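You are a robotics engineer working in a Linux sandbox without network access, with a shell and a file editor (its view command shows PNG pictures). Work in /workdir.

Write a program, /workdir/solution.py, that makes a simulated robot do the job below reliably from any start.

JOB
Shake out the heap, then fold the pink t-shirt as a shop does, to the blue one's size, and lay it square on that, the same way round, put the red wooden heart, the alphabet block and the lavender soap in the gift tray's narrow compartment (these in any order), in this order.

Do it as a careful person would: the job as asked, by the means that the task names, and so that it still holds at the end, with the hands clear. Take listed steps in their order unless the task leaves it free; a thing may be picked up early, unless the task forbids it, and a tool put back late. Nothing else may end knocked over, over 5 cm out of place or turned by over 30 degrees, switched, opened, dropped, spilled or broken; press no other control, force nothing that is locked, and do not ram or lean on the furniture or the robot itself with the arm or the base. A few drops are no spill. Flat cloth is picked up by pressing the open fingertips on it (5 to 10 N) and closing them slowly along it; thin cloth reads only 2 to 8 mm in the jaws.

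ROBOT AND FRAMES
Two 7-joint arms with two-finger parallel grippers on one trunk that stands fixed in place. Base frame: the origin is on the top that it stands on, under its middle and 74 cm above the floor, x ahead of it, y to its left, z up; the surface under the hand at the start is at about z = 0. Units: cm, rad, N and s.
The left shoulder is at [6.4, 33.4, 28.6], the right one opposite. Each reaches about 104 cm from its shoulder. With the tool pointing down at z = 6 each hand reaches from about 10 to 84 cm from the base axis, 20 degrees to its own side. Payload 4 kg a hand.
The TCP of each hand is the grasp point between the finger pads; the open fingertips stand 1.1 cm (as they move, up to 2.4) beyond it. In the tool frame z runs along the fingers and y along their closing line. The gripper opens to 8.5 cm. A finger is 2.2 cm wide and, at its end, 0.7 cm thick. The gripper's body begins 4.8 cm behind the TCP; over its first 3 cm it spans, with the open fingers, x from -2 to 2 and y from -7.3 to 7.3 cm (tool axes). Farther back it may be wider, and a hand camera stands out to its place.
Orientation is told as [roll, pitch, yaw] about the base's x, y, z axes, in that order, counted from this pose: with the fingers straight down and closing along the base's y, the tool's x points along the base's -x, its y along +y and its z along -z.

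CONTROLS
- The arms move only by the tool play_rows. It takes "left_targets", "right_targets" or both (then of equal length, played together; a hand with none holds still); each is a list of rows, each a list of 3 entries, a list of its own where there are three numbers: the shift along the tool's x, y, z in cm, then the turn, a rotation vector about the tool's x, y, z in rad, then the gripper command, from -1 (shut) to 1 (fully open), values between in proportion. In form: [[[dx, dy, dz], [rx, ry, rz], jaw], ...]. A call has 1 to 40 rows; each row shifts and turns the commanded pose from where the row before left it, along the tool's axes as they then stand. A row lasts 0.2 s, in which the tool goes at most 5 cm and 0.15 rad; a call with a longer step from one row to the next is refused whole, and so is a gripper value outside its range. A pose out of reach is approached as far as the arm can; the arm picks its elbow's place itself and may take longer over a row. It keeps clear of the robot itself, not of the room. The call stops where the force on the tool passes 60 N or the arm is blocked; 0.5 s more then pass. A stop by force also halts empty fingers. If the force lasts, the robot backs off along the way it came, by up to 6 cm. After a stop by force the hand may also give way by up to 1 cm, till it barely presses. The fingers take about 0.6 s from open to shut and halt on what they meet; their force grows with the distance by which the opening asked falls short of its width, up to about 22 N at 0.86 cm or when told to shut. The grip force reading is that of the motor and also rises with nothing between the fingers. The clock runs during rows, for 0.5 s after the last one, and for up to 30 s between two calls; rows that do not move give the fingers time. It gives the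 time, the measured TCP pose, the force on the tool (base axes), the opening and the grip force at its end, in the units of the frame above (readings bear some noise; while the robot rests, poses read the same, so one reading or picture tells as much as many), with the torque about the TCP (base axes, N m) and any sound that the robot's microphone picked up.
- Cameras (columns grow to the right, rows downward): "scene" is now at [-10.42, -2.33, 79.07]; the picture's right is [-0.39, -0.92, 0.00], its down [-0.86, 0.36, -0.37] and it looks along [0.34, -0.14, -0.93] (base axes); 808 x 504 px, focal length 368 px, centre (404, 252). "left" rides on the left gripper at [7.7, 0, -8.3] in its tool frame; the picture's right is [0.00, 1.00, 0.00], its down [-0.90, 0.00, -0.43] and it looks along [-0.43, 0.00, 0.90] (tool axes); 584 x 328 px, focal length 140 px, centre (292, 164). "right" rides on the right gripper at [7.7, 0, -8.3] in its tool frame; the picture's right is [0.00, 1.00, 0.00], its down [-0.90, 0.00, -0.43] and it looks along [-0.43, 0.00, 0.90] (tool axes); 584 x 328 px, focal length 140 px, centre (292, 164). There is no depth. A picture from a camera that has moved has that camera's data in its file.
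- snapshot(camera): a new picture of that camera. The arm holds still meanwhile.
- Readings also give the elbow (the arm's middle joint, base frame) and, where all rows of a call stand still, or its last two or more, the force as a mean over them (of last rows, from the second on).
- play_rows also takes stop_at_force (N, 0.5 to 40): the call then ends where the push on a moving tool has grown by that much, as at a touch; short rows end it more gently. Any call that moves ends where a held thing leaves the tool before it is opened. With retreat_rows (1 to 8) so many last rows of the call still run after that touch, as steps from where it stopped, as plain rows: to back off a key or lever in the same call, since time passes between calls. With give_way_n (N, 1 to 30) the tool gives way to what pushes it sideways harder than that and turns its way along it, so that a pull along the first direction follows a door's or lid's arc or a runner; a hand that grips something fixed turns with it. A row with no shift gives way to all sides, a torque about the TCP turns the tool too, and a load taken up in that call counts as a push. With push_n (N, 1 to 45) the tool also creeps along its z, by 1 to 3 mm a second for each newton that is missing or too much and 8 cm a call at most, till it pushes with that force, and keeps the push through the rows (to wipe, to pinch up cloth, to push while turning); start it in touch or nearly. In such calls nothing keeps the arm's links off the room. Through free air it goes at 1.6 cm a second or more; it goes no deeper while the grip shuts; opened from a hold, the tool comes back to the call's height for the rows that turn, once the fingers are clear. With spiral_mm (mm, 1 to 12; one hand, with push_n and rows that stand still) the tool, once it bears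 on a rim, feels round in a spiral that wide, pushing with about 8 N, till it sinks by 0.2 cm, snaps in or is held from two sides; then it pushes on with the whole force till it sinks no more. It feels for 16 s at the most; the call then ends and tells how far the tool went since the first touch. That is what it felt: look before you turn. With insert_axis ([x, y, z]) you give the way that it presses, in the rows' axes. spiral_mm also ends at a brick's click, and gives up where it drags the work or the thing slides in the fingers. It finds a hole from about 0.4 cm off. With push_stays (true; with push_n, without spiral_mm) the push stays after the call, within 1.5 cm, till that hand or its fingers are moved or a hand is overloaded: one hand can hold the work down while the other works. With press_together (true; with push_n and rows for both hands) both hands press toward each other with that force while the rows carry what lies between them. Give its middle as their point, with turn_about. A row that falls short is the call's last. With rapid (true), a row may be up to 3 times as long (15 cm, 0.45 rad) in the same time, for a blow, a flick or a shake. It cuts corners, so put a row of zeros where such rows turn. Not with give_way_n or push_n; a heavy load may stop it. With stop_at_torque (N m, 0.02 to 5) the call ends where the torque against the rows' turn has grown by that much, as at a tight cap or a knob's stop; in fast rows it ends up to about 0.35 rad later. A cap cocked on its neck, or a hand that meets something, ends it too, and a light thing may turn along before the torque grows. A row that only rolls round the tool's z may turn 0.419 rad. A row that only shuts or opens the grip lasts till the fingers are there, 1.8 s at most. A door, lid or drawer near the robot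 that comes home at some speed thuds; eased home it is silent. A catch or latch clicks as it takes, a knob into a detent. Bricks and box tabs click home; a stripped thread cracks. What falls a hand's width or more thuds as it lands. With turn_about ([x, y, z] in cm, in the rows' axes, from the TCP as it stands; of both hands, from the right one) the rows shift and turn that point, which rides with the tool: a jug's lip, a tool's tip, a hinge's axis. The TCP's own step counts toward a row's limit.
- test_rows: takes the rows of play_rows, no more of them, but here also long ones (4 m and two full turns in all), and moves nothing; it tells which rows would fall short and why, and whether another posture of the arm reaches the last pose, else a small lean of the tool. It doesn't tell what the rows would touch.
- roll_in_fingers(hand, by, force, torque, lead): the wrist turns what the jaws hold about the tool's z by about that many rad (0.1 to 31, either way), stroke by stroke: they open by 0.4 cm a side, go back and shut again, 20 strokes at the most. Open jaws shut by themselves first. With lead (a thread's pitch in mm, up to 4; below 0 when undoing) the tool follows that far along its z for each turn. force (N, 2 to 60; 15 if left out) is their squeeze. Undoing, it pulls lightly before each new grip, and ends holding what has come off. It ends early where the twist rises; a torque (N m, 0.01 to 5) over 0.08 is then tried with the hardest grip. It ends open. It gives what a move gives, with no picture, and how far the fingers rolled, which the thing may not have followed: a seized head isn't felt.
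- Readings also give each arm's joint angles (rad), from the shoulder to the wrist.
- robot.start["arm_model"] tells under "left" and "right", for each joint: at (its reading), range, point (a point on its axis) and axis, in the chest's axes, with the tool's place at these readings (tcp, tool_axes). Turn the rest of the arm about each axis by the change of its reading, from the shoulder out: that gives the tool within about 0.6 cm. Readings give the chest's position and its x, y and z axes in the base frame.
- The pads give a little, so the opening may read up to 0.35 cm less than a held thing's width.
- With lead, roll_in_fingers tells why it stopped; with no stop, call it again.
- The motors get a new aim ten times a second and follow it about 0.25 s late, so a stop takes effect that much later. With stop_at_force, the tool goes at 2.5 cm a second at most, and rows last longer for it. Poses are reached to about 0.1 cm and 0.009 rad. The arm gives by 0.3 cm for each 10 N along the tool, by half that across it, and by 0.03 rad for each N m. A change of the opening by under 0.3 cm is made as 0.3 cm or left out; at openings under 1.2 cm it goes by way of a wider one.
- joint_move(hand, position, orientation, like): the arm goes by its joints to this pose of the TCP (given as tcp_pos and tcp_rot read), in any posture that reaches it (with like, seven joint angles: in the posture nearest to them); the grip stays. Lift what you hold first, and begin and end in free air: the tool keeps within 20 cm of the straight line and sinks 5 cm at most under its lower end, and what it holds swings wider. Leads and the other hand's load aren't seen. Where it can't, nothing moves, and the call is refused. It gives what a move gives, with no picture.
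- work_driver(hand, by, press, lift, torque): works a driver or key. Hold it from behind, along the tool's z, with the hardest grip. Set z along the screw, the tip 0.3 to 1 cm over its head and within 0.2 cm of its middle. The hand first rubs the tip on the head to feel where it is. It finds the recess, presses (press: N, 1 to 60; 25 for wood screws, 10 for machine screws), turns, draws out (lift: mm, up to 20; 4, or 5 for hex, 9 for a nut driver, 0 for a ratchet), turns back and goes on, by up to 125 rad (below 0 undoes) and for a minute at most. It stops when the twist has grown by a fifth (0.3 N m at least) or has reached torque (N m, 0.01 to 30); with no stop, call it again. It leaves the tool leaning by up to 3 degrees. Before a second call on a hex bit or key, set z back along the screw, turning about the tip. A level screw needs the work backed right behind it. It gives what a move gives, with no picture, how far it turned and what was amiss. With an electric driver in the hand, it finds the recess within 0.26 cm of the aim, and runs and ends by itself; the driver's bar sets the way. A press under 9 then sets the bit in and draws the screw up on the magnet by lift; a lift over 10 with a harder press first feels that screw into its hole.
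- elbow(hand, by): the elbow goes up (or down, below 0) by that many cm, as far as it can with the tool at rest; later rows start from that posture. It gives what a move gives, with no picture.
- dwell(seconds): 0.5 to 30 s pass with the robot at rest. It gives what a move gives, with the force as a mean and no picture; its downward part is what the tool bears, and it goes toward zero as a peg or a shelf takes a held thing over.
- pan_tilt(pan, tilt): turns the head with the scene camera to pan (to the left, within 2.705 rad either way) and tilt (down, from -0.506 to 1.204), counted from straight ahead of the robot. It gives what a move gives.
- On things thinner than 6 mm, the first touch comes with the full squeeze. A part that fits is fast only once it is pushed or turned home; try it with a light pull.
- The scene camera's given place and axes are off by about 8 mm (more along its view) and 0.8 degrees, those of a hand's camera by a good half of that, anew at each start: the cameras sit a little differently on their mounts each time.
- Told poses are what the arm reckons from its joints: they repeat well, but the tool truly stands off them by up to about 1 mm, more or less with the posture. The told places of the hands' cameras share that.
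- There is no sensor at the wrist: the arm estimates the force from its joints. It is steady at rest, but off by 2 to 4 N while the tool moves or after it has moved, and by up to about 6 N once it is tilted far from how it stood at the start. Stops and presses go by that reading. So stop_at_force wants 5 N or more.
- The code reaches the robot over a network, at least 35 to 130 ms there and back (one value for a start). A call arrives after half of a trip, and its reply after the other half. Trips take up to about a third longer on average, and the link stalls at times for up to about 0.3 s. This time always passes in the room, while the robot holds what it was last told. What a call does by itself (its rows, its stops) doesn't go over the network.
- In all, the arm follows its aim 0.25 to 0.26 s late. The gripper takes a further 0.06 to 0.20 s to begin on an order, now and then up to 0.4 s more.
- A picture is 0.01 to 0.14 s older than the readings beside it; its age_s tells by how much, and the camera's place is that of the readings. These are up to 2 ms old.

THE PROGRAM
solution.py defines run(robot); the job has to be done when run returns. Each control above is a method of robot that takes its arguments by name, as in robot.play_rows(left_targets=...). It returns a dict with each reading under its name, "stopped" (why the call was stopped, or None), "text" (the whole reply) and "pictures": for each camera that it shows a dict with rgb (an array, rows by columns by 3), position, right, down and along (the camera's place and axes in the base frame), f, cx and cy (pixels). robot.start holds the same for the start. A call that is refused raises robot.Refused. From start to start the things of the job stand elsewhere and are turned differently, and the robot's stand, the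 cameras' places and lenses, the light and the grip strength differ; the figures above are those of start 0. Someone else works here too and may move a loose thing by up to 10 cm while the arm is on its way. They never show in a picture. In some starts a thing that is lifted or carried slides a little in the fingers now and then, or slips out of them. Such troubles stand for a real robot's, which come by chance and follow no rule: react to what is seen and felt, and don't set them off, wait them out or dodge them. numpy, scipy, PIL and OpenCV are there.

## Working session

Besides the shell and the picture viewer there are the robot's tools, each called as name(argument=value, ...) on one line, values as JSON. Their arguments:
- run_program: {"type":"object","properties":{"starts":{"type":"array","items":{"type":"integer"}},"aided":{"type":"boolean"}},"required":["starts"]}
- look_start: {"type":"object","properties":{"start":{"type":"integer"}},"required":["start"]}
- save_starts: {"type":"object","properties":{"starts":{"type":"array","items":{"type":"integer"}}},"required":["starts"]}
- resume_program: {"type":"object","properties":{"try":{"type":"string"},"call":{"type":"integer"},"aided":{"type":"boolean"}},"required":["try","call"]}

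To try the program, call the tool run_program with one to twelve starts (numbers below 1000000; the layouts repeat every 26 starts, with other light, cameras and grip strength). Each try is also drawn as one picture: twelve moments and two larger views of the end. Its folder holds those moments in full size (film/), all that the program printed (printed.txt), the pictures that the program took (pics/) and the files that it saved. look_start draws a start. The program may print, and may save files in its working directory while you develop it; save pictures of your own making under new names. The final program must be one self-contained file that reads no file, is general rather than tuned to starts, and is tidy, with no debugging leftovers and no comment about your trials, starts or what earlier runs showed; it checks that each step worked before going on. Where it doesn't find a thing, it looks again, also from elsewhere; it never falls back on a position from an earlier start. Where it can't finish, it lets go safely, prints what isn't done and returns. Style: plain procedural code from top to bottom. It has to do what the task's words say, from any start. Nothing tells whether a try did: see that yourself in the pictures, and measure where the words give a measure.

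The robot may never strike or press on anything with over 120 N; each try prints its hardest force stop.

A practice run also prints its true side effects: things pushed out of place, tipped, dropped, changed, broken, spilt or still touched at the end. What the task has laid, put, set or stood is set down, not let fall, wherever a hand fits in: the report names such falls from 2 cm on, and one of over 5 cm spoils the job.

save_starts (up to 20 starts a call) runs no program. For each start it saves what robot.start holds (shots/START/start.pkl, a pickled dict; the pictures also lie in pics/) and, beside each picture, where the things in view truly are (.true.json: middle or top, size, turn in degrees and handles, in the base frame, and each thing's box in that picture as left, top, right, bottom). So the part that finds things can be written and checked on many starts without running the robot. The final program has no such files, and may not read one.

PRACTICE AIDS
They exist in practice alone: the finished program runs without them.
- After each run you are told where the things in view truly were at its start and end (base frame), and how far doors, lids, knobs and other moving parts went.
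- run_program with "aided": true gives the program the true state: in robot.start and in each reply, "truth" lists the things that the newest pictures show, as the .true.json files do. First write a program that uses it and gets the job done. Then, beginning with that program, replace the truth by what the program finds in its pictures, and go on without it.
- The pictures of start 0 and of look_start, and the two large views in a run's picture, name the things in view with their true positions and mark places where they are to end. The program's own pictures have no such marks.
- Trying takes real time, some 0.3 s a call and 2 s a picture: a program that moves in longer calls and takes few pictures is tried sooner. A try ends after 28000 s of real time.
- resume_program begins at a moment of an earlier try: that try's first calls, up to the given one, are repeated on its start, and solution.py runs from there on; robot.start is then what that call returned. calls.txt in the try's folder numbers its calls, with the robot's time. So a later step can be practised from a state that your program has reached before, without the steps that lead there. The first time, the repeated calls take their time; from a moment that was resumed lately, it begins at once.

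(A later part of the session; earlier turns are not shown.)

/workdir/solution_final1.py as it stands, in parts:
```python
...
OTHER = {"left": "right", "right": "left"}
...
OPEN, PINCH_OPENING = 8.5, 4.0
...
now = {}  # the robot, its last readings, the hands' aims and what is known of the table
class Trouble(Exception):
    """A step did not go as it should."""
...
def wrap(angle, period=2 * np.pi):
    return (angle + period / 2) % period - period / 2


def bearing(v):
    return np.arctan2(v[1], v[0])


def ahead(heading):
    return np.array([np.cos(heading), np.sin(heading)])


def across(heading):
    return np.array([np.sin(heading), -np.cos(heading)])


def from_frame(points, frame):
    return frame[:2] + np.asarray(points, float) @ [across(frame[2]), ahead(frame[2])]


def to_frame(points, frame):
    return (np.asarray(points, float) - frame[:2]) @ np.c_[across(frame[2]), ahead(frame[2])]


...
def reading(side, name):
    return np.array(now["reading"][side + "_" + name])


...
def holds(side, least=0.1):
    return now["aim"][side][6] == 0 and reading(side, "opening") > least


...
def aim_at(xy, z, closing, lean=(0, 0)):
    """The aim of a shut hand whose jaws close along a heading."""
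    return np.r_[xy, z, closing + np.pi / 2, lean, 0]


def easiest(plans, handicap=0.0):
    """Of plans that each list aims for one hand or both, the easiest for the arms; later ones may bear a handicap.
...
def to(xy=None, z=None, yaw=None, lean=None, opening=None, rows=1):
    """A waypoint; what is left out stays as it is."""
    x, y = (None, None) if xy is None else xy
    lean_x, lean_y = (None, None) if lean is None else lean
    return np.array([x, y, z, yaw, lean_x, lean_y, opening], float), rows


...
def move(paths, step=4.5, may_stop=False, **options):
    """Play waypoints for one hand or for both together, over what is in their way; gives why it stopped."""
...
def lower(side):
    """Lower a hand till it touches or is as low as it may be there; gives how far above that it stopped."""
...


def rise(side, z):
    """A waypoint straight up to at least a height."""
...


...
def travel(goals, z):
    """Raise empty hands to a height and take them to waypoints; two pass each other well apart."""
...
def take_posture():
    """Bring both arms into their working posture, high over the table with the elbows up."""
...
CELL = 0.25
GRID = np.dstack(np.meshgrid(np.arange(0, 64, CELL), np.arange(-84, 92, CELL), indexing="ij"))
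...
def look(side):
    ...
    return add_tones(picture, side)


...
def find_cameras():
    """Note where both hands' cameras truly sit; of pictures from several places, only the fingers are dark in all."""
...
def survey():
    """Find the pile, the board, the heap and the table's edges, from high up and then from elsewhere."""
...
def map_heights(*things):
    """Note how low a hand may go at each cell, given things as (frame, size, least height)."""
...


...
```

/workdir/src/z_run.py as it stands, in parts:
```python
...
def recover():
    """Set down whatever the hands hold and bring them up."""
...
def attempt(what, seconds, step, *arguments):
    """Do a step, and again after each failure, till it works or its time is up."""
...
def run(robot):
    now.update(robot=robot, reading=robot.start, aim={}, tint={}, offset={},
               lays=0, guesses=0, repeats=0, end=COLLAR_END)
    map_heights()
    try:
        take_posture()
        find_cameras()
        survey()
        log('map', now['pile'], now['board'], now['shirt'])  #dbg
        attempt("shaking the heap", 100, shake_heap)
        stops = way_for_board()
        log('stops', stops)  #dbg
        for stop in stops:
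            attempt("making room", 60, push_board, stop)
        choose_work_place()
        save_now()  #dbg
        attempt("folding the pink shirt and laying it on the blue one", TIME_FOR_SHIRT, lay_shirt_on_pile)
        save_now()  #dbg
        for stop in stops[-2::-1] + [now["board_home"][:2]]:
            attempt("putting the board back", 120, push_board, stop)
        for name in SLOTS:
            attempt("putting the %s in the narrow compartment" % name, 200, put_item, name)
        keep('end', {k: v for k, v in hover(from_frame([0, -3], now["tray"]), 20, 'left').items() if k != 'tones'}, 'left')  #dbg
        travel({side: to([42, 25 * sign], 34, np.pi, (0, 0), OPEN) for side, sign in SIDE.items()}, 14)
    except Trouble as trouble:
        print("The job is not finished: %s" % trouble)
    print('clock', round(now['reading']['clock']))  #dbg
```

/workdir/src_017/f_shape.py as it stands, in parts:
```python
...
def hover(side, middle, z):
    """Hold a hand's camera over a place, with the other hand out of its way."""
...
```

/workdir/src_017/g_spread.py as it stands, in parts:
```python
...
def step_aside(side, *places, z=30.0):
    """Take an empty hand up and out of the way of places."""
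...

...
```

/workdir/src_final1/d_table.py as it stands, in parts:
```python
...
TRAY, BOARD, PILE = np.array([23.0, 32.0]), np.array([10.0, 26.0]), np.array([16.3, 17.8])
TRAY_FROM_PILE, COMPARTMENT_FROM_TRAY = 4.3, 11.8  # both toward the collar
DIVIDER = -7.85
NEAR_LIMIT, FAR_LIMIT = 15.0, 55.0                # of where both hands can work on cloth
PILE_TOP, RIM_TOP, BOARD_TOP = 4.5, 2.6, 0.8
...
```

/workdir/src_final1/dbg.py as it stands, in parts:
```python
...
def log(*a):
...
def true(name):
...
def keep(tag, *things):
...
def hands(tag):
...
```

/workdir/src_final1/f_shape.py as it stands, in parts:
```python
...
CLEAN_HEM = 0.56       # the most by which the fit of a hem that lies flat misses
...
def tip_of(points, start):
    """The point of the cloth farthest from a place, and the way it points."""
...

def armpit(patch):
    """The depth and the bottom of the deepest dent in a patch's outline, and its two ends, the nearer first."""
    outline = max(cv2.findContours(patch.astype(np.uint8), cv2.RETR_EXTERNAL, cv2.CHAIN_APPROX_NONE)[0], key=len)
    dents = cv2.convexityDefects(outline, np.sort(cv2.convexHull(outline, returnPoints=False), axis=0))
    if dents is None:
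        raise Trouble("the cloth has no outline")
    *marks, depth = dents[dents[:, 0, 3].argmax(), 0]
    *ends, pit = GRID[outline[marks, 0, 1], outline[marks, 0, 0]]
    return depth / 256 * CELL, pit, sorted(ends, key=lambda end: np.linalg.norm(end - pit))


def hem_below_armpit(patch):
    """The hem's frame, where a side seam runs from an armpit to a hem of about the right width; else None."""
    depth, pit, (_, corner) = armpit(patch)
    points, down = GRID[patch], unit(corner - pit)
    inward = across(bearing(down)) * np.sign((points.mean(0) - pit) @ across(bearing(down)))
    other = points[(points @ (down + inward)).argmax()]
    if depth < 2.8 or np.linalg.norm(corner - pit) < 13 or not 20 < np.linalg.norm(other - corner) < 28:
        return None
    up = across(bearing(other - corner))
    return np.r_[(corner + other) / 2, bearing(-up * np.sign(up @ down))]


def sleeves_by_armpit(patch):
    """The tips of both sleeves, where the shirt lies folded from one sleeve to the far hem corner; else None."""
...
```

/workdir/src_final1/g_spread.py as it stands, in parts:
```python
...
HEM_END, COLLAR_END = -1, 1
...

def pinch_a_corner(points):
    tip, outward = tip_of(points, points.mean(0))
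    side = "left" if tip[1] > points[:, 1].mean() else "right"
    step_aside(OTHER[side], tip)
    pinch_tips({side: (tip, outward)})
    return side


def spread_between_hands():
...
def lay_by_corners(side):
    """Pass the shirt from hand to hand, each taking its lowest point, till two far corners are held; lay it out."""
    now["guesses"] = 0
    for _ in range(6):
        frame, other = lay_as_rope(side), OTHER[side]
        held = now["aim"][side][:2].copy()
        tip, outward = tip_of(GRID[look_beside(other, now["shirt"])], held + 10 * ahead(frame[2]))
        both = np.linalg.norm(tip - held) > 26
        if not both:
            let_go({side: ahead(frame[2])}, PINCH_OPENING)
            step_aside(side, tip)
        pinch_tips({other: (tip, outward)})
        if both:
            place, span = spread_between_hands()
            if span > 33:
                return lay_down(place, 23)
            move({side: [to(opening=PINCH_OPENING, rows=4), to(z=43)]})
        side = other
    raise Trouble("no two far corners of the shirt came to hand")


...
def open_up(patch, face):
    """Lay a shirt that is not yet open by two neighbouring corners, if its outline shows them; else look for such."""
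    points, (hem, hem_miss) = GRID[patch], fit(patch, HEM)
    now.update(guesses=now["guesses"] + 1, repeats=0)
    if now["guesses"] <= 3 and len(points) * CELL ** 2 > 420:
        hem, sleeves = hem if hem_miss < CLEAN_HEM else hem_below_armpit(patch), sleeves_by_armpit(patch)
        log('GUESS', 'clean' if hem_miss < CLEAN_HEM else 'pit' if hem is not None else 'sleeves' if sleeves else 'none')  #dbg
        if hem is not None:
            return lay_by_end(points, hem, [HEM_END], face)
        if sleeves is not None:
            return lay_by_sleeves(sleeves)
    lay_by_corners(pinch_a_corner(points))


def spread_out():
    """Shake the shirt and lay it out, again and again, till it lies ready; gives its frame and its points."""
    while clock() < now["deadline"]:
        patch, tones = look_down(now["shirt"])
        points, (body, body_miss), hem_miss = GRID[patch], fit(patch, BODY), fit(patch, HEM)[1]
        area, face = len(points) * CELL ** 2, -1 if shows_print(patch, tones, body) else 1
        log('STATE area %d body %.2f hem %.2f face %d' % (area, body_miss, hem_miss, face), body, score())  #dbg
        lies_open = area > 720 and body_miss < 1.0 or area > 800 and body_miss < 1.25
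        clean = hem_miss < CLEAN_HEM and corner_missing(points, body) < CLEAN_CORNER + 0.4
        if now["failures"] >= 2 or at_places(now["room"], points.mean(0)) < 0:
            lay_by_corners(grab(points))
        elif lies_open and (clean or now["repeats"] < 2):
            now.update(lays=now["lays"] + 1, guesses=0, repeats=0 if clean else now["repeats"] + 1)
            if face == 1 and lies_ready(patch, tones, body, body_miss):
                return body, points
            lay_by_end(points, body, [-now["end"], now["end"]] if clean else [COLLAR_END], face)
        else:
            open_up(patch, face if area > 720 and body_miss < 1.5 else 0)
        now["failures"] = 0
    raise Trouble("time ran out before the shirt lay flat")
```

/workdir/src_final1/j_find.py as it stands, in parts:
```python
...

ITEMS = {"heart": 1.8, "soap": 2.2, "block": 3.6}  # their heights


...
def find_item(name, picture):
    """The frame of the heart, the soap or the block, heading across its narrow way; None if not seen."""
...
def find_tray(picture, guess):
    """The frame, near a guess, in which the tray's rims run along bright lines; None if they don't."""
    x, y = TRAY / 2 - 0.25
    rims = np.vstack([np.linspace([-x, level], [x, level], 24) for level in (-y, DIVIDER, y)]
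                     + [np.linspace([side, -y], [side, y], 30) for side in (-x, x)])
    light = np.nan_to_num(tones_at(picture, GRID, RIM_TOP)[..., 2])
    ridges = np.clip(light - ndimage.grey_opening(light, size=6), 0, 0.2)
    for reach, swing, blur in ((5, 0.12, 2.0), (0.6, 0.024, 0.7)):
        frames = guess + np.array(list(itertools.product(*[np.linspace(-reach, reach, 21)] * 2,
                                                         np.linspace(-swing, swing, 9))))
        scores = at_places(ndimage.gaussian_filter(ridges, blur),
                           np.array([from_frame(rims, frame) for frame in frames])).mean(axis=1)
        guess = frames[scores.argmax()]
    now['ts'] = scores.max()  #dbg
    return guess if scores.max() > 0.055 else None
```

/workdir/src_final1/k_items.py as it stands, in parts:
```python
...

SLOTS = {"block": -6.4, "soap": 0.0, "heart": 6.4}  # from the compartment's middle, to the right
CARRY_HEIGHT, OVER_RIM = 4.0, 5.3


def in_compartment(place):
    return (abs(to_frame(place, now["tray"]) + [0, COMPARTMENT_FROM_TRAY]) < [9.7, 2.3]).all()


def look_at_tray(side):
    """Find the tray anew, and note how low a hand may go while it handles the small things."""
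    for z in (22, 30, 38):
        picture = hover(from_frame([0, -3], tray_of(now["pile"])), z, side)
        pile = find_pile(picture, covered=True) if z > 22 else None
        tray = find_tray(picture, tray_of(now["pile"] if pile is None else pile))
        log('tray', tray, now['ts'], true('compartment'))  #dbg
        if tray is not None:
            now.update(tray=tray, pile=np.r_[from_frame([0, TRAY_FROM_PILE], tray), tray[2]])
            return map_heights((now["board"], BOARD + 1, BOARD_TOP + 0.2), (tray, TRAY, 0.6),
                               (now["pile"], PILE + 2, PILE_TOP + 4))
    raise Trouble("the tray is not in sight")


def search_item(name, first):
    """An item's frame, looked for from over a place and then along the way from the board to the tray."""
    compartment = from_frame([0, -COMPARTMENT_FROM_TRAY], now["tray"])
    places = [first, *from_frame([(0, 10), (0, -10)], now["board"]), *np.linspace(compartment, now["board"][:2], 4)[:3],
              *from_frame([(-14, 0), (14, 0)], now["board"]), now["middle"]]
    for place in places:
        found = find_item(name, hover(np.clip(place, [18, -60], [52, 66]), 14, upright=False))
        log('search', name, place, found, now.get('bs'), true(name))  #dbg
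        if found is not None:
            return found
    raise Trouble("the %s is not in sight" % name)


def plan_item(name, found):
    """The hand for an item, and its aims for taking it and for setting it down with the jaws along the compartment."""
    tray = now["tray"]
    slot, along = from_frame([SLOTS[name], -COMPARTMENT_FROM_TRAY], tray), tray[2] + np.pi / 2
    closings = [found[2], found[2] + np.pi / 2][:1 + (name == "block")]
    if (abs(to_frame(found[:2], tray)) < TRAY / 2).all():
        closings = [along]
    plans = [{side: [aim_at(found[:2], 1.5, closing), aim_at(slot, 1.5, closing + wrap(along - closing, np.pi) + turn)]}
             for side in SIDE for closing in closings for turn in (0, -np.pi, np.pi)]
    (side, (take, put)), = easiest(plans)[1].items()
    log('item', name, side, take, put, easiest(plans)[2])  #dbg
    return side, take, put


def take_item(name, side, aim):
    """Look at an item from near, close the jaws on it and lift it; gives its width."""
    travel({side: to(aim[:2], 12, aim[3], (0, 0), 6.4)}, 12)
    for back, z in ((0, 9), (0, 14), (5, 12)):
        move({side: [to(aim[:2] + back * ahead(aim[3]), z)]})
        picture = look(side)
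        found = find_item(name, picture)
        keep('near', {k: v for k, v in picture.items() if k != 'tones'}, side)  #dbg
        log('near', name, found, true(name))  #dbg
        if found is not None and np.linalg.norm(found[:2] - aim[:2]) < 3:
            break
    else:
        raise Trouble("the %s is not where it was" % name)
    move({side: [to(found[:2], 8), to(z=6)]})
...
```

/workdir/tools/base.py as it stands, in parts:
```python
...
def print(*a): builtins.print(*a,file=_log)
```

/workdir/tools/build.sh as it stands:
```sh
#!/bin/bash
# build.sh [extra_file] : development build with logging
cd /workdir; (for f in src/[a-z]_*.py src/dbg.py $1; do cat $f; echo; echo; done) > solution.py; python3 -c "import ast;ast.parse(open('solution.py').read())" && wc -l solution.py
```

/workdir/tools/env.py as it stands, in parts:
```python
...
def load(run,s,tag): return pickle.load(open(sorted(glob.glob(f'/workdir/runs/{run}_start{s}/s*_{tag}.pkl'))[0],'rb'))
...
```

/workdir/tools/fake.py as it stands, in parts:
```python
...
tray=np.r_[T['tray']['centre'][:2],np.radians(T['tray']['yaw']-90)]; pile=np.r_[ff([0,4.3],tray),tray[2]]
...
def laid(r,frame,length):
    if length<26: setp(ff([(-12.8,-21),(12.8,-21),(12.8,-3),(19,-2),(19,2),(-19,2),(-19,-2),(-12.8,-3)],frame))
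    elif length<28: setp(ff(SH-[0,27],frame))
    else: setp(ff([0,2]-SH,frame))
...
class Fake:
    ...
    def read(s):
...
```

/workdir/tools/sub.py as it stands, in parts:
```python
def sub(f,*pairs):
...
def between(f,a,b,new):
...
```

View /workdir/out/m.png

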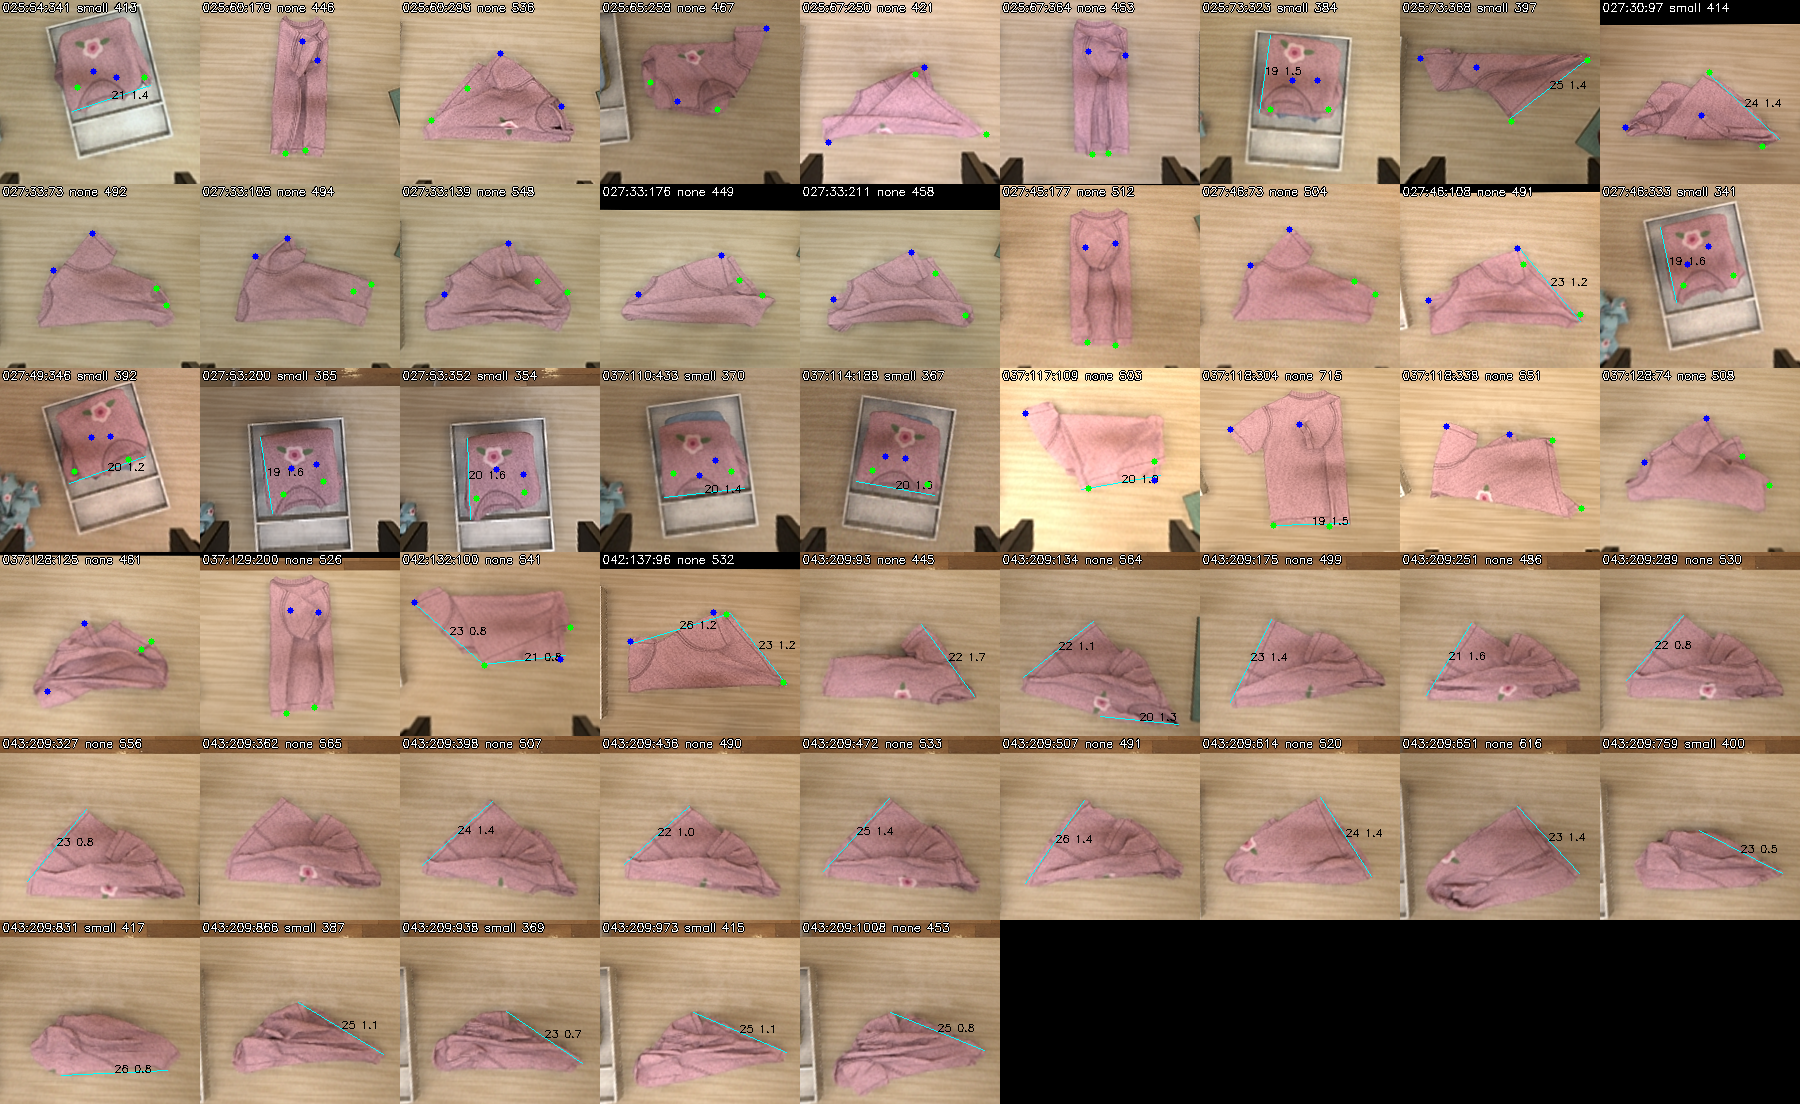

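```bash
cd /workdir; cat > /tmp/e.py <<'EOF'
exec(open('/workdir/tools/sub.py').read())
sub('src/f_shape.py','''def armpit(patch):
    """The depth and the bottom of the deepest dent in a patch's outline, and its two ends, the nearer first."""
    outline = max(cv2.findContours(patch.astype(np.uint8), cv2.RETR_EXTERNAL, cv2.CHAIN_APPROX_NONE)[0], key=len)
''','''def outline_of(patch):
    return max(cv2.findContours(patch.astype(np.uint8), cv2.RETR_EXTERNAL, cv2.CHAIN_APPROX_NONE)[0], key=len)


def hem_between(corner, other, points):
    """The frame of a hem with these two corners, heading into the cloth."""
    middle, up = (corner + other) / 2, across(bearing(other - corner))
    return np.r_[middle, bearing(up * np.sign(up @ (points.mean(0) - middle)))]


def hem_by_length(patch):
    """The hem's frame, where the outline has a straight edge of about its length between two corners; else None."""
    cells = cv2.approxPolyDP(outline_of(patch), 1.6 / CELL, True)[:, 0]
    corners = GRID[cells[:, 1], cells[:, 0]]
    edges = np.roll(corners, -1, axis=0) - corners
    turns = wrap(bearing(edges.T) - np.roll(bearing(edges.T), 1))
    turns *= np.sign(turns.sum())
    bluntest = np.minimum(turns, np.roll(turns, -1)) * (abs(np.linalg.norm(edges, axis=1) - 24.5) < 3.3)
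    k = bluntest.argmax()
    return hem_between(corners[k], corners[k] + edges[k], GRID[patch]) if bluntest[k] > 0.9 else None


def armpit(patch):
    """The depth and the bottom of the deepest dent in a patch's outline, and its two ends, the nearer first."""
    outline = outline_of(patch)
''','''    up = across(bearing(other - corner))
    return np.r_[(corner + other) / 2, bearing(-up * np.sign(up @ down))]
''','''    return hem_between(corner, other, points)
''')
sub('src/g_spread.py','''def pinch_a_corner(points):
    tip, outward = tip_of(points, points.mean(0))
''','''def pinch_a_corner(points):
    """Pinch a tip of the cloth, each round another of three: held by the same two, it would keep its twists."""
    first = tip_of(points, points.mean(0))
    second = tip_of(points, first[0])
    sideways = across(bearing(second[0] - first[0]))
    third = tip_of(points, points.mean(0) - 100 * sideways * np.sign(sideways @ (points.mean(0) - first[0])))
    tip, outward = (first, third, second)[now["rounds"] % 3]
''','''    now["guesses"] = 0
    for _ in range(6):
''','''    now.update(guesses=0, rounds=now["rounds"] + 1)
    for _ in range(6):
''','''    if now["guesses"] <= 3 and len(points) * CELL ** 2 > 420:
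        hem, sleeves = hem if hem_miss < CLEAN_HEM else hem_below_armpit(patch), sleeves_by_armpit(patch)
        log('GUESS', 'clean' if hem_miss < CLEAN_HEM else 'pit' if hem is not None else 'sleeves' if sleeves else 'none')  #dbg
''','''    if now["guesses"] <= 3 and len(points) * CELL ** 2 > 380:
        hem, sleeves = hem if hem_miss < CLEAN_HEM else hem_below_armpit(patch), sleeves_by_armpit(patch)
        log('GUESS', 'clean' if hem_miss < CLEAN_HEM else 'pit' if hem is not None else 'sleeves' if sleeves else 'edge' if hem_by_length(patch) is not None else 'none', now['rounds'])  #dbg
        if hem is None and sleeves is None:
            hem = hem_by_length(patch)
''','''guesses=0, repeats=0 if clean''','''guesses=0, rounds=0, repeats=0 if clean''')
sub('src/z_run.py','''               lays=0, guesses=0, repeats=0, end=COLLAR_END)''','''               lays=0, guesses=0, rounds=0, repeats=0, end=COLLAR_END, lying=[])''')
sub('src/j_find.py','''ITEMS = {"heart": 1.8, "soap": 2.2, "block": 3.6}  # their heights
''','''ITEMS = {"block": 3.6, "soap": 2.2, "heart": 1.8}  # their heights
RIMS = np.vstack([np.linspace([-11.25, y], [11.25, y], 24) for y in (-15.75, -7.85, 15.75)]
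                 + [np.linspace([x, -15.75], [x, 15.75], 30) for x in (-11.25, 11.25)])  # in the tray's frame
''','''    x, y = TRAY / 2 - 0.25
    rims = np.vstack([np.linspace([-x, level], [x, level], 24) for level in (-y, DIVIDER, y)]
                     + [np.linspace([side, -y], [side, y], 30) for side in (-x, x)])
''','','from_frame(rims, frame)','from_frame(RIMS, frame)')
sub('src/d_table.py','DIVIDER = -7.85\n','')
sub('src/z_run.py','for name in SLOTS:','for name in ITEMS:')
between('src/k_items.py','SLOTS = {','def look_at_tray','''CARRY_HEIGHT, OVER_RIM = 4.0, 5.3
ITEM_OPENING = 6.4
ITEM_SPACING = 6.5  # wanted between the things' middles in the compartment, for the fingers


def compartment():
    return np.r_[from_frame([0, -COMPARTMENT_FROM_TRAY], now["tray"]), now["tray"][2]]


def in_compartment(place, slack=0.0):
    """Whether an item with its middle at a place lies in the compartment, and on no other."""
    local = to_frame(place, compartment())
    return (abs(local) - slack < [9.7, 2.3]).all() and all(abs(local[0] - x) > 2.4 for x in now["lying"])


def free_slot():
    """The place in the compartment for the next item, such that all three get room; it is filled from the left."""
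    def crowding(slots):
        gaps = np.diff(sorted([-2 * ITEM_SPACING, *slots, *now["lying"], 2 * ITEM_SPACING]))
        return (np.maximum(ITEM_SPACING - gaps, 0) ** 2).sum()

    choices = itertools.combinations(np.arange(-7, 7.1, 0.5), len(ITEMS) - len(now["lying"]))
    return from_frame([min(choices, key=crowding)[0], 0], compartment())


def spans_rim(place, closing):
    """Whether open jaws at a place would have a rim of the tray under or between their fingers."""
    rims = to_frame(from_frame(RIMS, now["tray"]), np.r_[place, closing])
    return (abs(rims) < [1.75, ITEM_OPENING / 2 + 1.4]).all(axis=1).any()


''')
between('src/k_items.py','def search_item',None,'''def search_item(name, first):
    """An item's frame, looked for from over a place and then along the way from the board to the tray."""
    board = now["board"]
    places = [first, *from_frame([(0, 10), (0, -10)], board), *np.linspace(compartment()[:2], board[:2], 4)[:3],
              *from_frame([(-14, 0), (14, 0)], board), now["middle"]]
    for place in places:
        found = find_item(name, hover(np.clip(place, [18, -60], [52, 66]), 14, upright=False))
        log('search', name, place, found, now.get('bs'), true(name))  #dbg
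        if found is not None:
            return found
    raise Trouble("the %s is not in sight" % name)


def plan_item(name, found):
    """The hand for an item, and its aims for taking it and for setting it down with the jaws along the compartment.

    The jaws close square to the item, or square to the tray where that keeps a rim out of them."""
    slot, along = free_slot(), now["tray"][2] + np.pi / 2
    square = [found[2], found[2] + np.pi / 2][:1 + (name == "block")]
    closings = ([closing for closing in square if not spans_rim(found[:2], closing)]
                or [closing for closing in (along, along + np.pi / 2) if not spans_rim(found[:2], closing)] or square)
    plans = [{side: [aim_at(found[:2], 1.5, closing), aim_at(slot, 1.5, closing + wrap(along - closing, np.pi) + turn)]}
             for side in SIDE for closing in closings for turn in (0, -np.pi, np.pi)]
    (side, (take, put)), = easiest(plans)[1].items()
    log('item', name, side, take, put, easiest(plans)[2])  #dbg
    return side, take, put


def take_item(name, side, aim):
    """Look at an item from near and close the jaws on it, above the rim if that is in the way; gives if they hold."""
    travel({side: to(aim[:2], 12, aim[3], (0, 0), ITEM_OPENING)}, 12)
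    for back, z in ((0, 9), (0, 14), (5, 12)):
        move({side: [to(aim[:2] + back * ahead(aim[3]), z)]})
        picture = look(side)
        found = find_item(name, picture)
        keep('near', {k: v for k, v in picture.items() if k != 'tones'}, side)  #dbg
        log('near', name, found, true(name))  #dbg
        if found is not None and np.linalg.norm(found[:2] - aim[:2]) < 3:
            break
    else:
        raise Trouble("the %s is not where it was" % name)
    move({side: [to(found[:2], 8), to(z=6)]})
    if spans_rim(found[:2], aim[3] - np.pi / 2):
        move({side: [to(z=RIM_TOP + 0.2)]}, stop_at_force=7)
    elif lower(side) > 1.0:
        raise Trouble("a finger came down on a thing")
    move({side: [to(opening=0, rows=5)]})
    hands('took')  #dbg
    return holds(side, 1.2)


def set_item_down(side, aim):
    """Lift a gripped item, carry it low into the compartment from its right end, set it down and let go."""
    place, grip_height, width = now["aim"][side][:2], max(now["aim"][side][2], 1.1), reading(side, "opening")
    move({side: [to(z=max(CARRY_HEIGHT, grip_height + 2.9), rows=3)]})
    path = [rise(side, OVER_RIM), to(aim[:2], yaw=aim[3])]
    if (abs(to_frame(place, now["tray"])) > TRAY / 2 + 5).any():
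        path.insert(0, to(from_frame([TRAY[0] / 2 + 5, 0], compartment()), yaw=aim[3]))
    move({side: path}, step=2.5)
    for shift in (0, -1, 1):
        move({side: [to(z=max(CARRY_HEIGHT, grip_height + 2)), to(aim[:2] + shift * ahead(now["tray"][2]), rows=2)]})
        if not holds(side, 1.2):
            raise Trouble("a thing slipped from the hand")
        if lower(side) < grip_height + 0.3:
            break
    hands('set down')  #dbg
    move({side: [to(opening=width + 1.3, rows=5), to(z=6, rows=4), to(z=12)]})


def put_item(name):
    """Bring an item into the compartment, till it is seen to lie there.

    One that the jaws miss above the rim lies lower than that, and so may count as in though it is close to the rim."""
    found = search_item(name, now["board"][:2])
    look_at_tray(plan_item(name, found)[0])
    if not in_compartment(found[:2]):
        side, take, put = plan_item(name, found)
        step_aside(OTHER[side], take, put)
        taken = take_item(name, side, take)
        if taken:
            set_item_down(side, put)
        look_at_tray(side)
        found = search_item(name, (put if taken else take)[:2])
        if not in_compartment(found[:2], 0.0 if taken else 1.0):
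            raise Trouble("the %s is not in the compartment" % name)
    now["lying"].append(to_frame(found[:2], compartment())[0])
    log('LYING', name, to_frame(found[:2], compartment()), true(name))  #dbg
''')
EOF
python3 /tmp/e.py; cat > /tmp/h.py <<'EOF'
exec(open('/workdir/tools/env.py').read())
D=pickle.load(open('/tmp/D.pkl','rb')); import collections; C=collections.Counter()
for d in D:
    patch=np.unpackbits(d['patch']).reshape(GRID.shape[:2]).astype(bool); area=patch.sum()/16
    if area<=380: continue
    h=hem_below_armpit(patch); g='clean' if d['hem']<CLEAN_HEM else 'pit' if h is not None else 'sleeves' if sleeves_by_armpit(patch) else 'edge'
    if g=='edge': h=hem_by_length(patch); g='none' if h is None else g
    if g in('pit','edge') and d['corners'] is not None: g+=' ok' if np.linalg.norm(h[:2]-d['corners'][:2].mean(0))<5 else ' wrong'
    if area<=420: g+=' small'
    C[(d['name'][:3]=='043',g)]+=1
print(sorted(C.items()))
now['tray']=np.zeros(3)
for L in ([],[-6.5],[-6.5,0],[9.3],[9.3,-5],[3],[0],[-2],[-6.4,8]): now['lying']=L; print(L,to_frame(free_slot(),compartment())[0],end='; ')
EOF
python3 /tmp/h.py; sed -i 's/elif length<28: setp(ff(SH-\[0,27\],frame))/elif length<28: setp(ff(SH-[0,28.3],frame))/' tools/fake.py; tools/build.sh; bash tools/fk.sh 0 7
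```

```text
[((False, 'clean'), 71), ((False, 'edge ok'), 2), ((False, 'edge ok small'), 2), ((False, 'none'), 19), ((False, 'none small'), 8), ((False, 'pit ok'), 13), ((False, 'sleeves'), 62), ((False, 'sleeves small'), 1), ((True, 'clean'), 2), ((True, 'edge'), 10), ((True, 'edge small'), 2), ((True, 'none'), 4), ((True, 'none small'), 4)]
[] -6.5; [-6.5] 0.0; [-6.5, 0] 6.5; [9.3] -6.5; [9.3, -5] 1.5; [3] -7.0; [0] -6.5; [-2] -7.0; [-6.4, 8] 0.5; 1661 solution.py
0 place [ 20.4 -15.    0. ] 0.0| 0.16 (0.1,-0.) (0.1,-0.) t 0.03| 0.07 (0.,0.) (0.,0.) t 0.0| 0.46 (0.,0.5) (0.,0.4) t 0.0| 0.17 (0.,0.1) (0.,-0.1) t 0.0|clock 385|
7 place [20.4  3.   0. ] 0.0| 0.07 (0.,0.) (0.,0.) t 0.0| 0.08 (0.,0.) (0.,0.) t 0.0| 0.33 (0.,0.) (0.,-0.2) t 0.0| 0.24 (0.,0.1) (0.,-0.1) t 0.0|clock 356|
```

```bash
cd /workdir; cat > tools/drop.py <<'EOF'
def run(robot):
    now.update(robot=robot, reading=robot.start, aim={}, tint={}, offset={}, lays=0, guesses=0, rounds=0, repeats=0, end=COLLAR_END, lying=[])
    map_heights(); take_posture(); find_cameras(); survey(); now['middle'] = np.array([36., 0])
    rng = np.random.default_rng(int(os.getcwd().split('start')[-1]) if 'runs' in os.getcwd() else 0)
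    for name in ITEMS:
        try:
            found = search_item(name, now['board'][:2]); look_at_tray(plan_item(name, found)[0]); side, take, put = plan_item(name, found)
            step_aside(OTHER[side], take, put)
            if take_item(name, side, take):
                spot = [rng.choice([8.8, 9.6, 10.4, 11.0, 11.6, 12.4, 13.4, 3]), rng.choice([0, 0, -1.6, 1.4])]
                if any(abs(spot[0] - x) < 4 for x in now['lying']): spot[0] = 12.4
                move({side: [to(z=4, rows=3), to(from_frame([16.5, 0], compartment()), yaw=put[3]), to(z=OVER_RIM, rows=2), to(from_frame(spot, compartment()))]}, step=2.5)
                move({side: [to(opening=7, rows=4), to(z=14)]})
                keep('dropped', {k: v for k, v in look(side).items() if k != 'tones'}, side)
                t = true(name); log('DROPPED', name, np.array(spot), to_frame(t['centre'][:2], compartment()), 'z', t['centre'][2])
        except Trouble as e:
            log('DROP FAILED', e); recover()
        attempt("putting the %s" % name, 150, put_item, name)
    keep('end', {k: v for k, v in hover(from_frame([0, -3], now["tray"]), 20, 'left').items() if k != 'tones'}, 'left')
    travel({side: to([42, 25 * sign], 34, np.pi, (0, 0), OPEN) for side, sign in SIDE.items()}, 14)
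EOF
tools/build.sh tools/drop.py
```

```text
1683 solution.py
```

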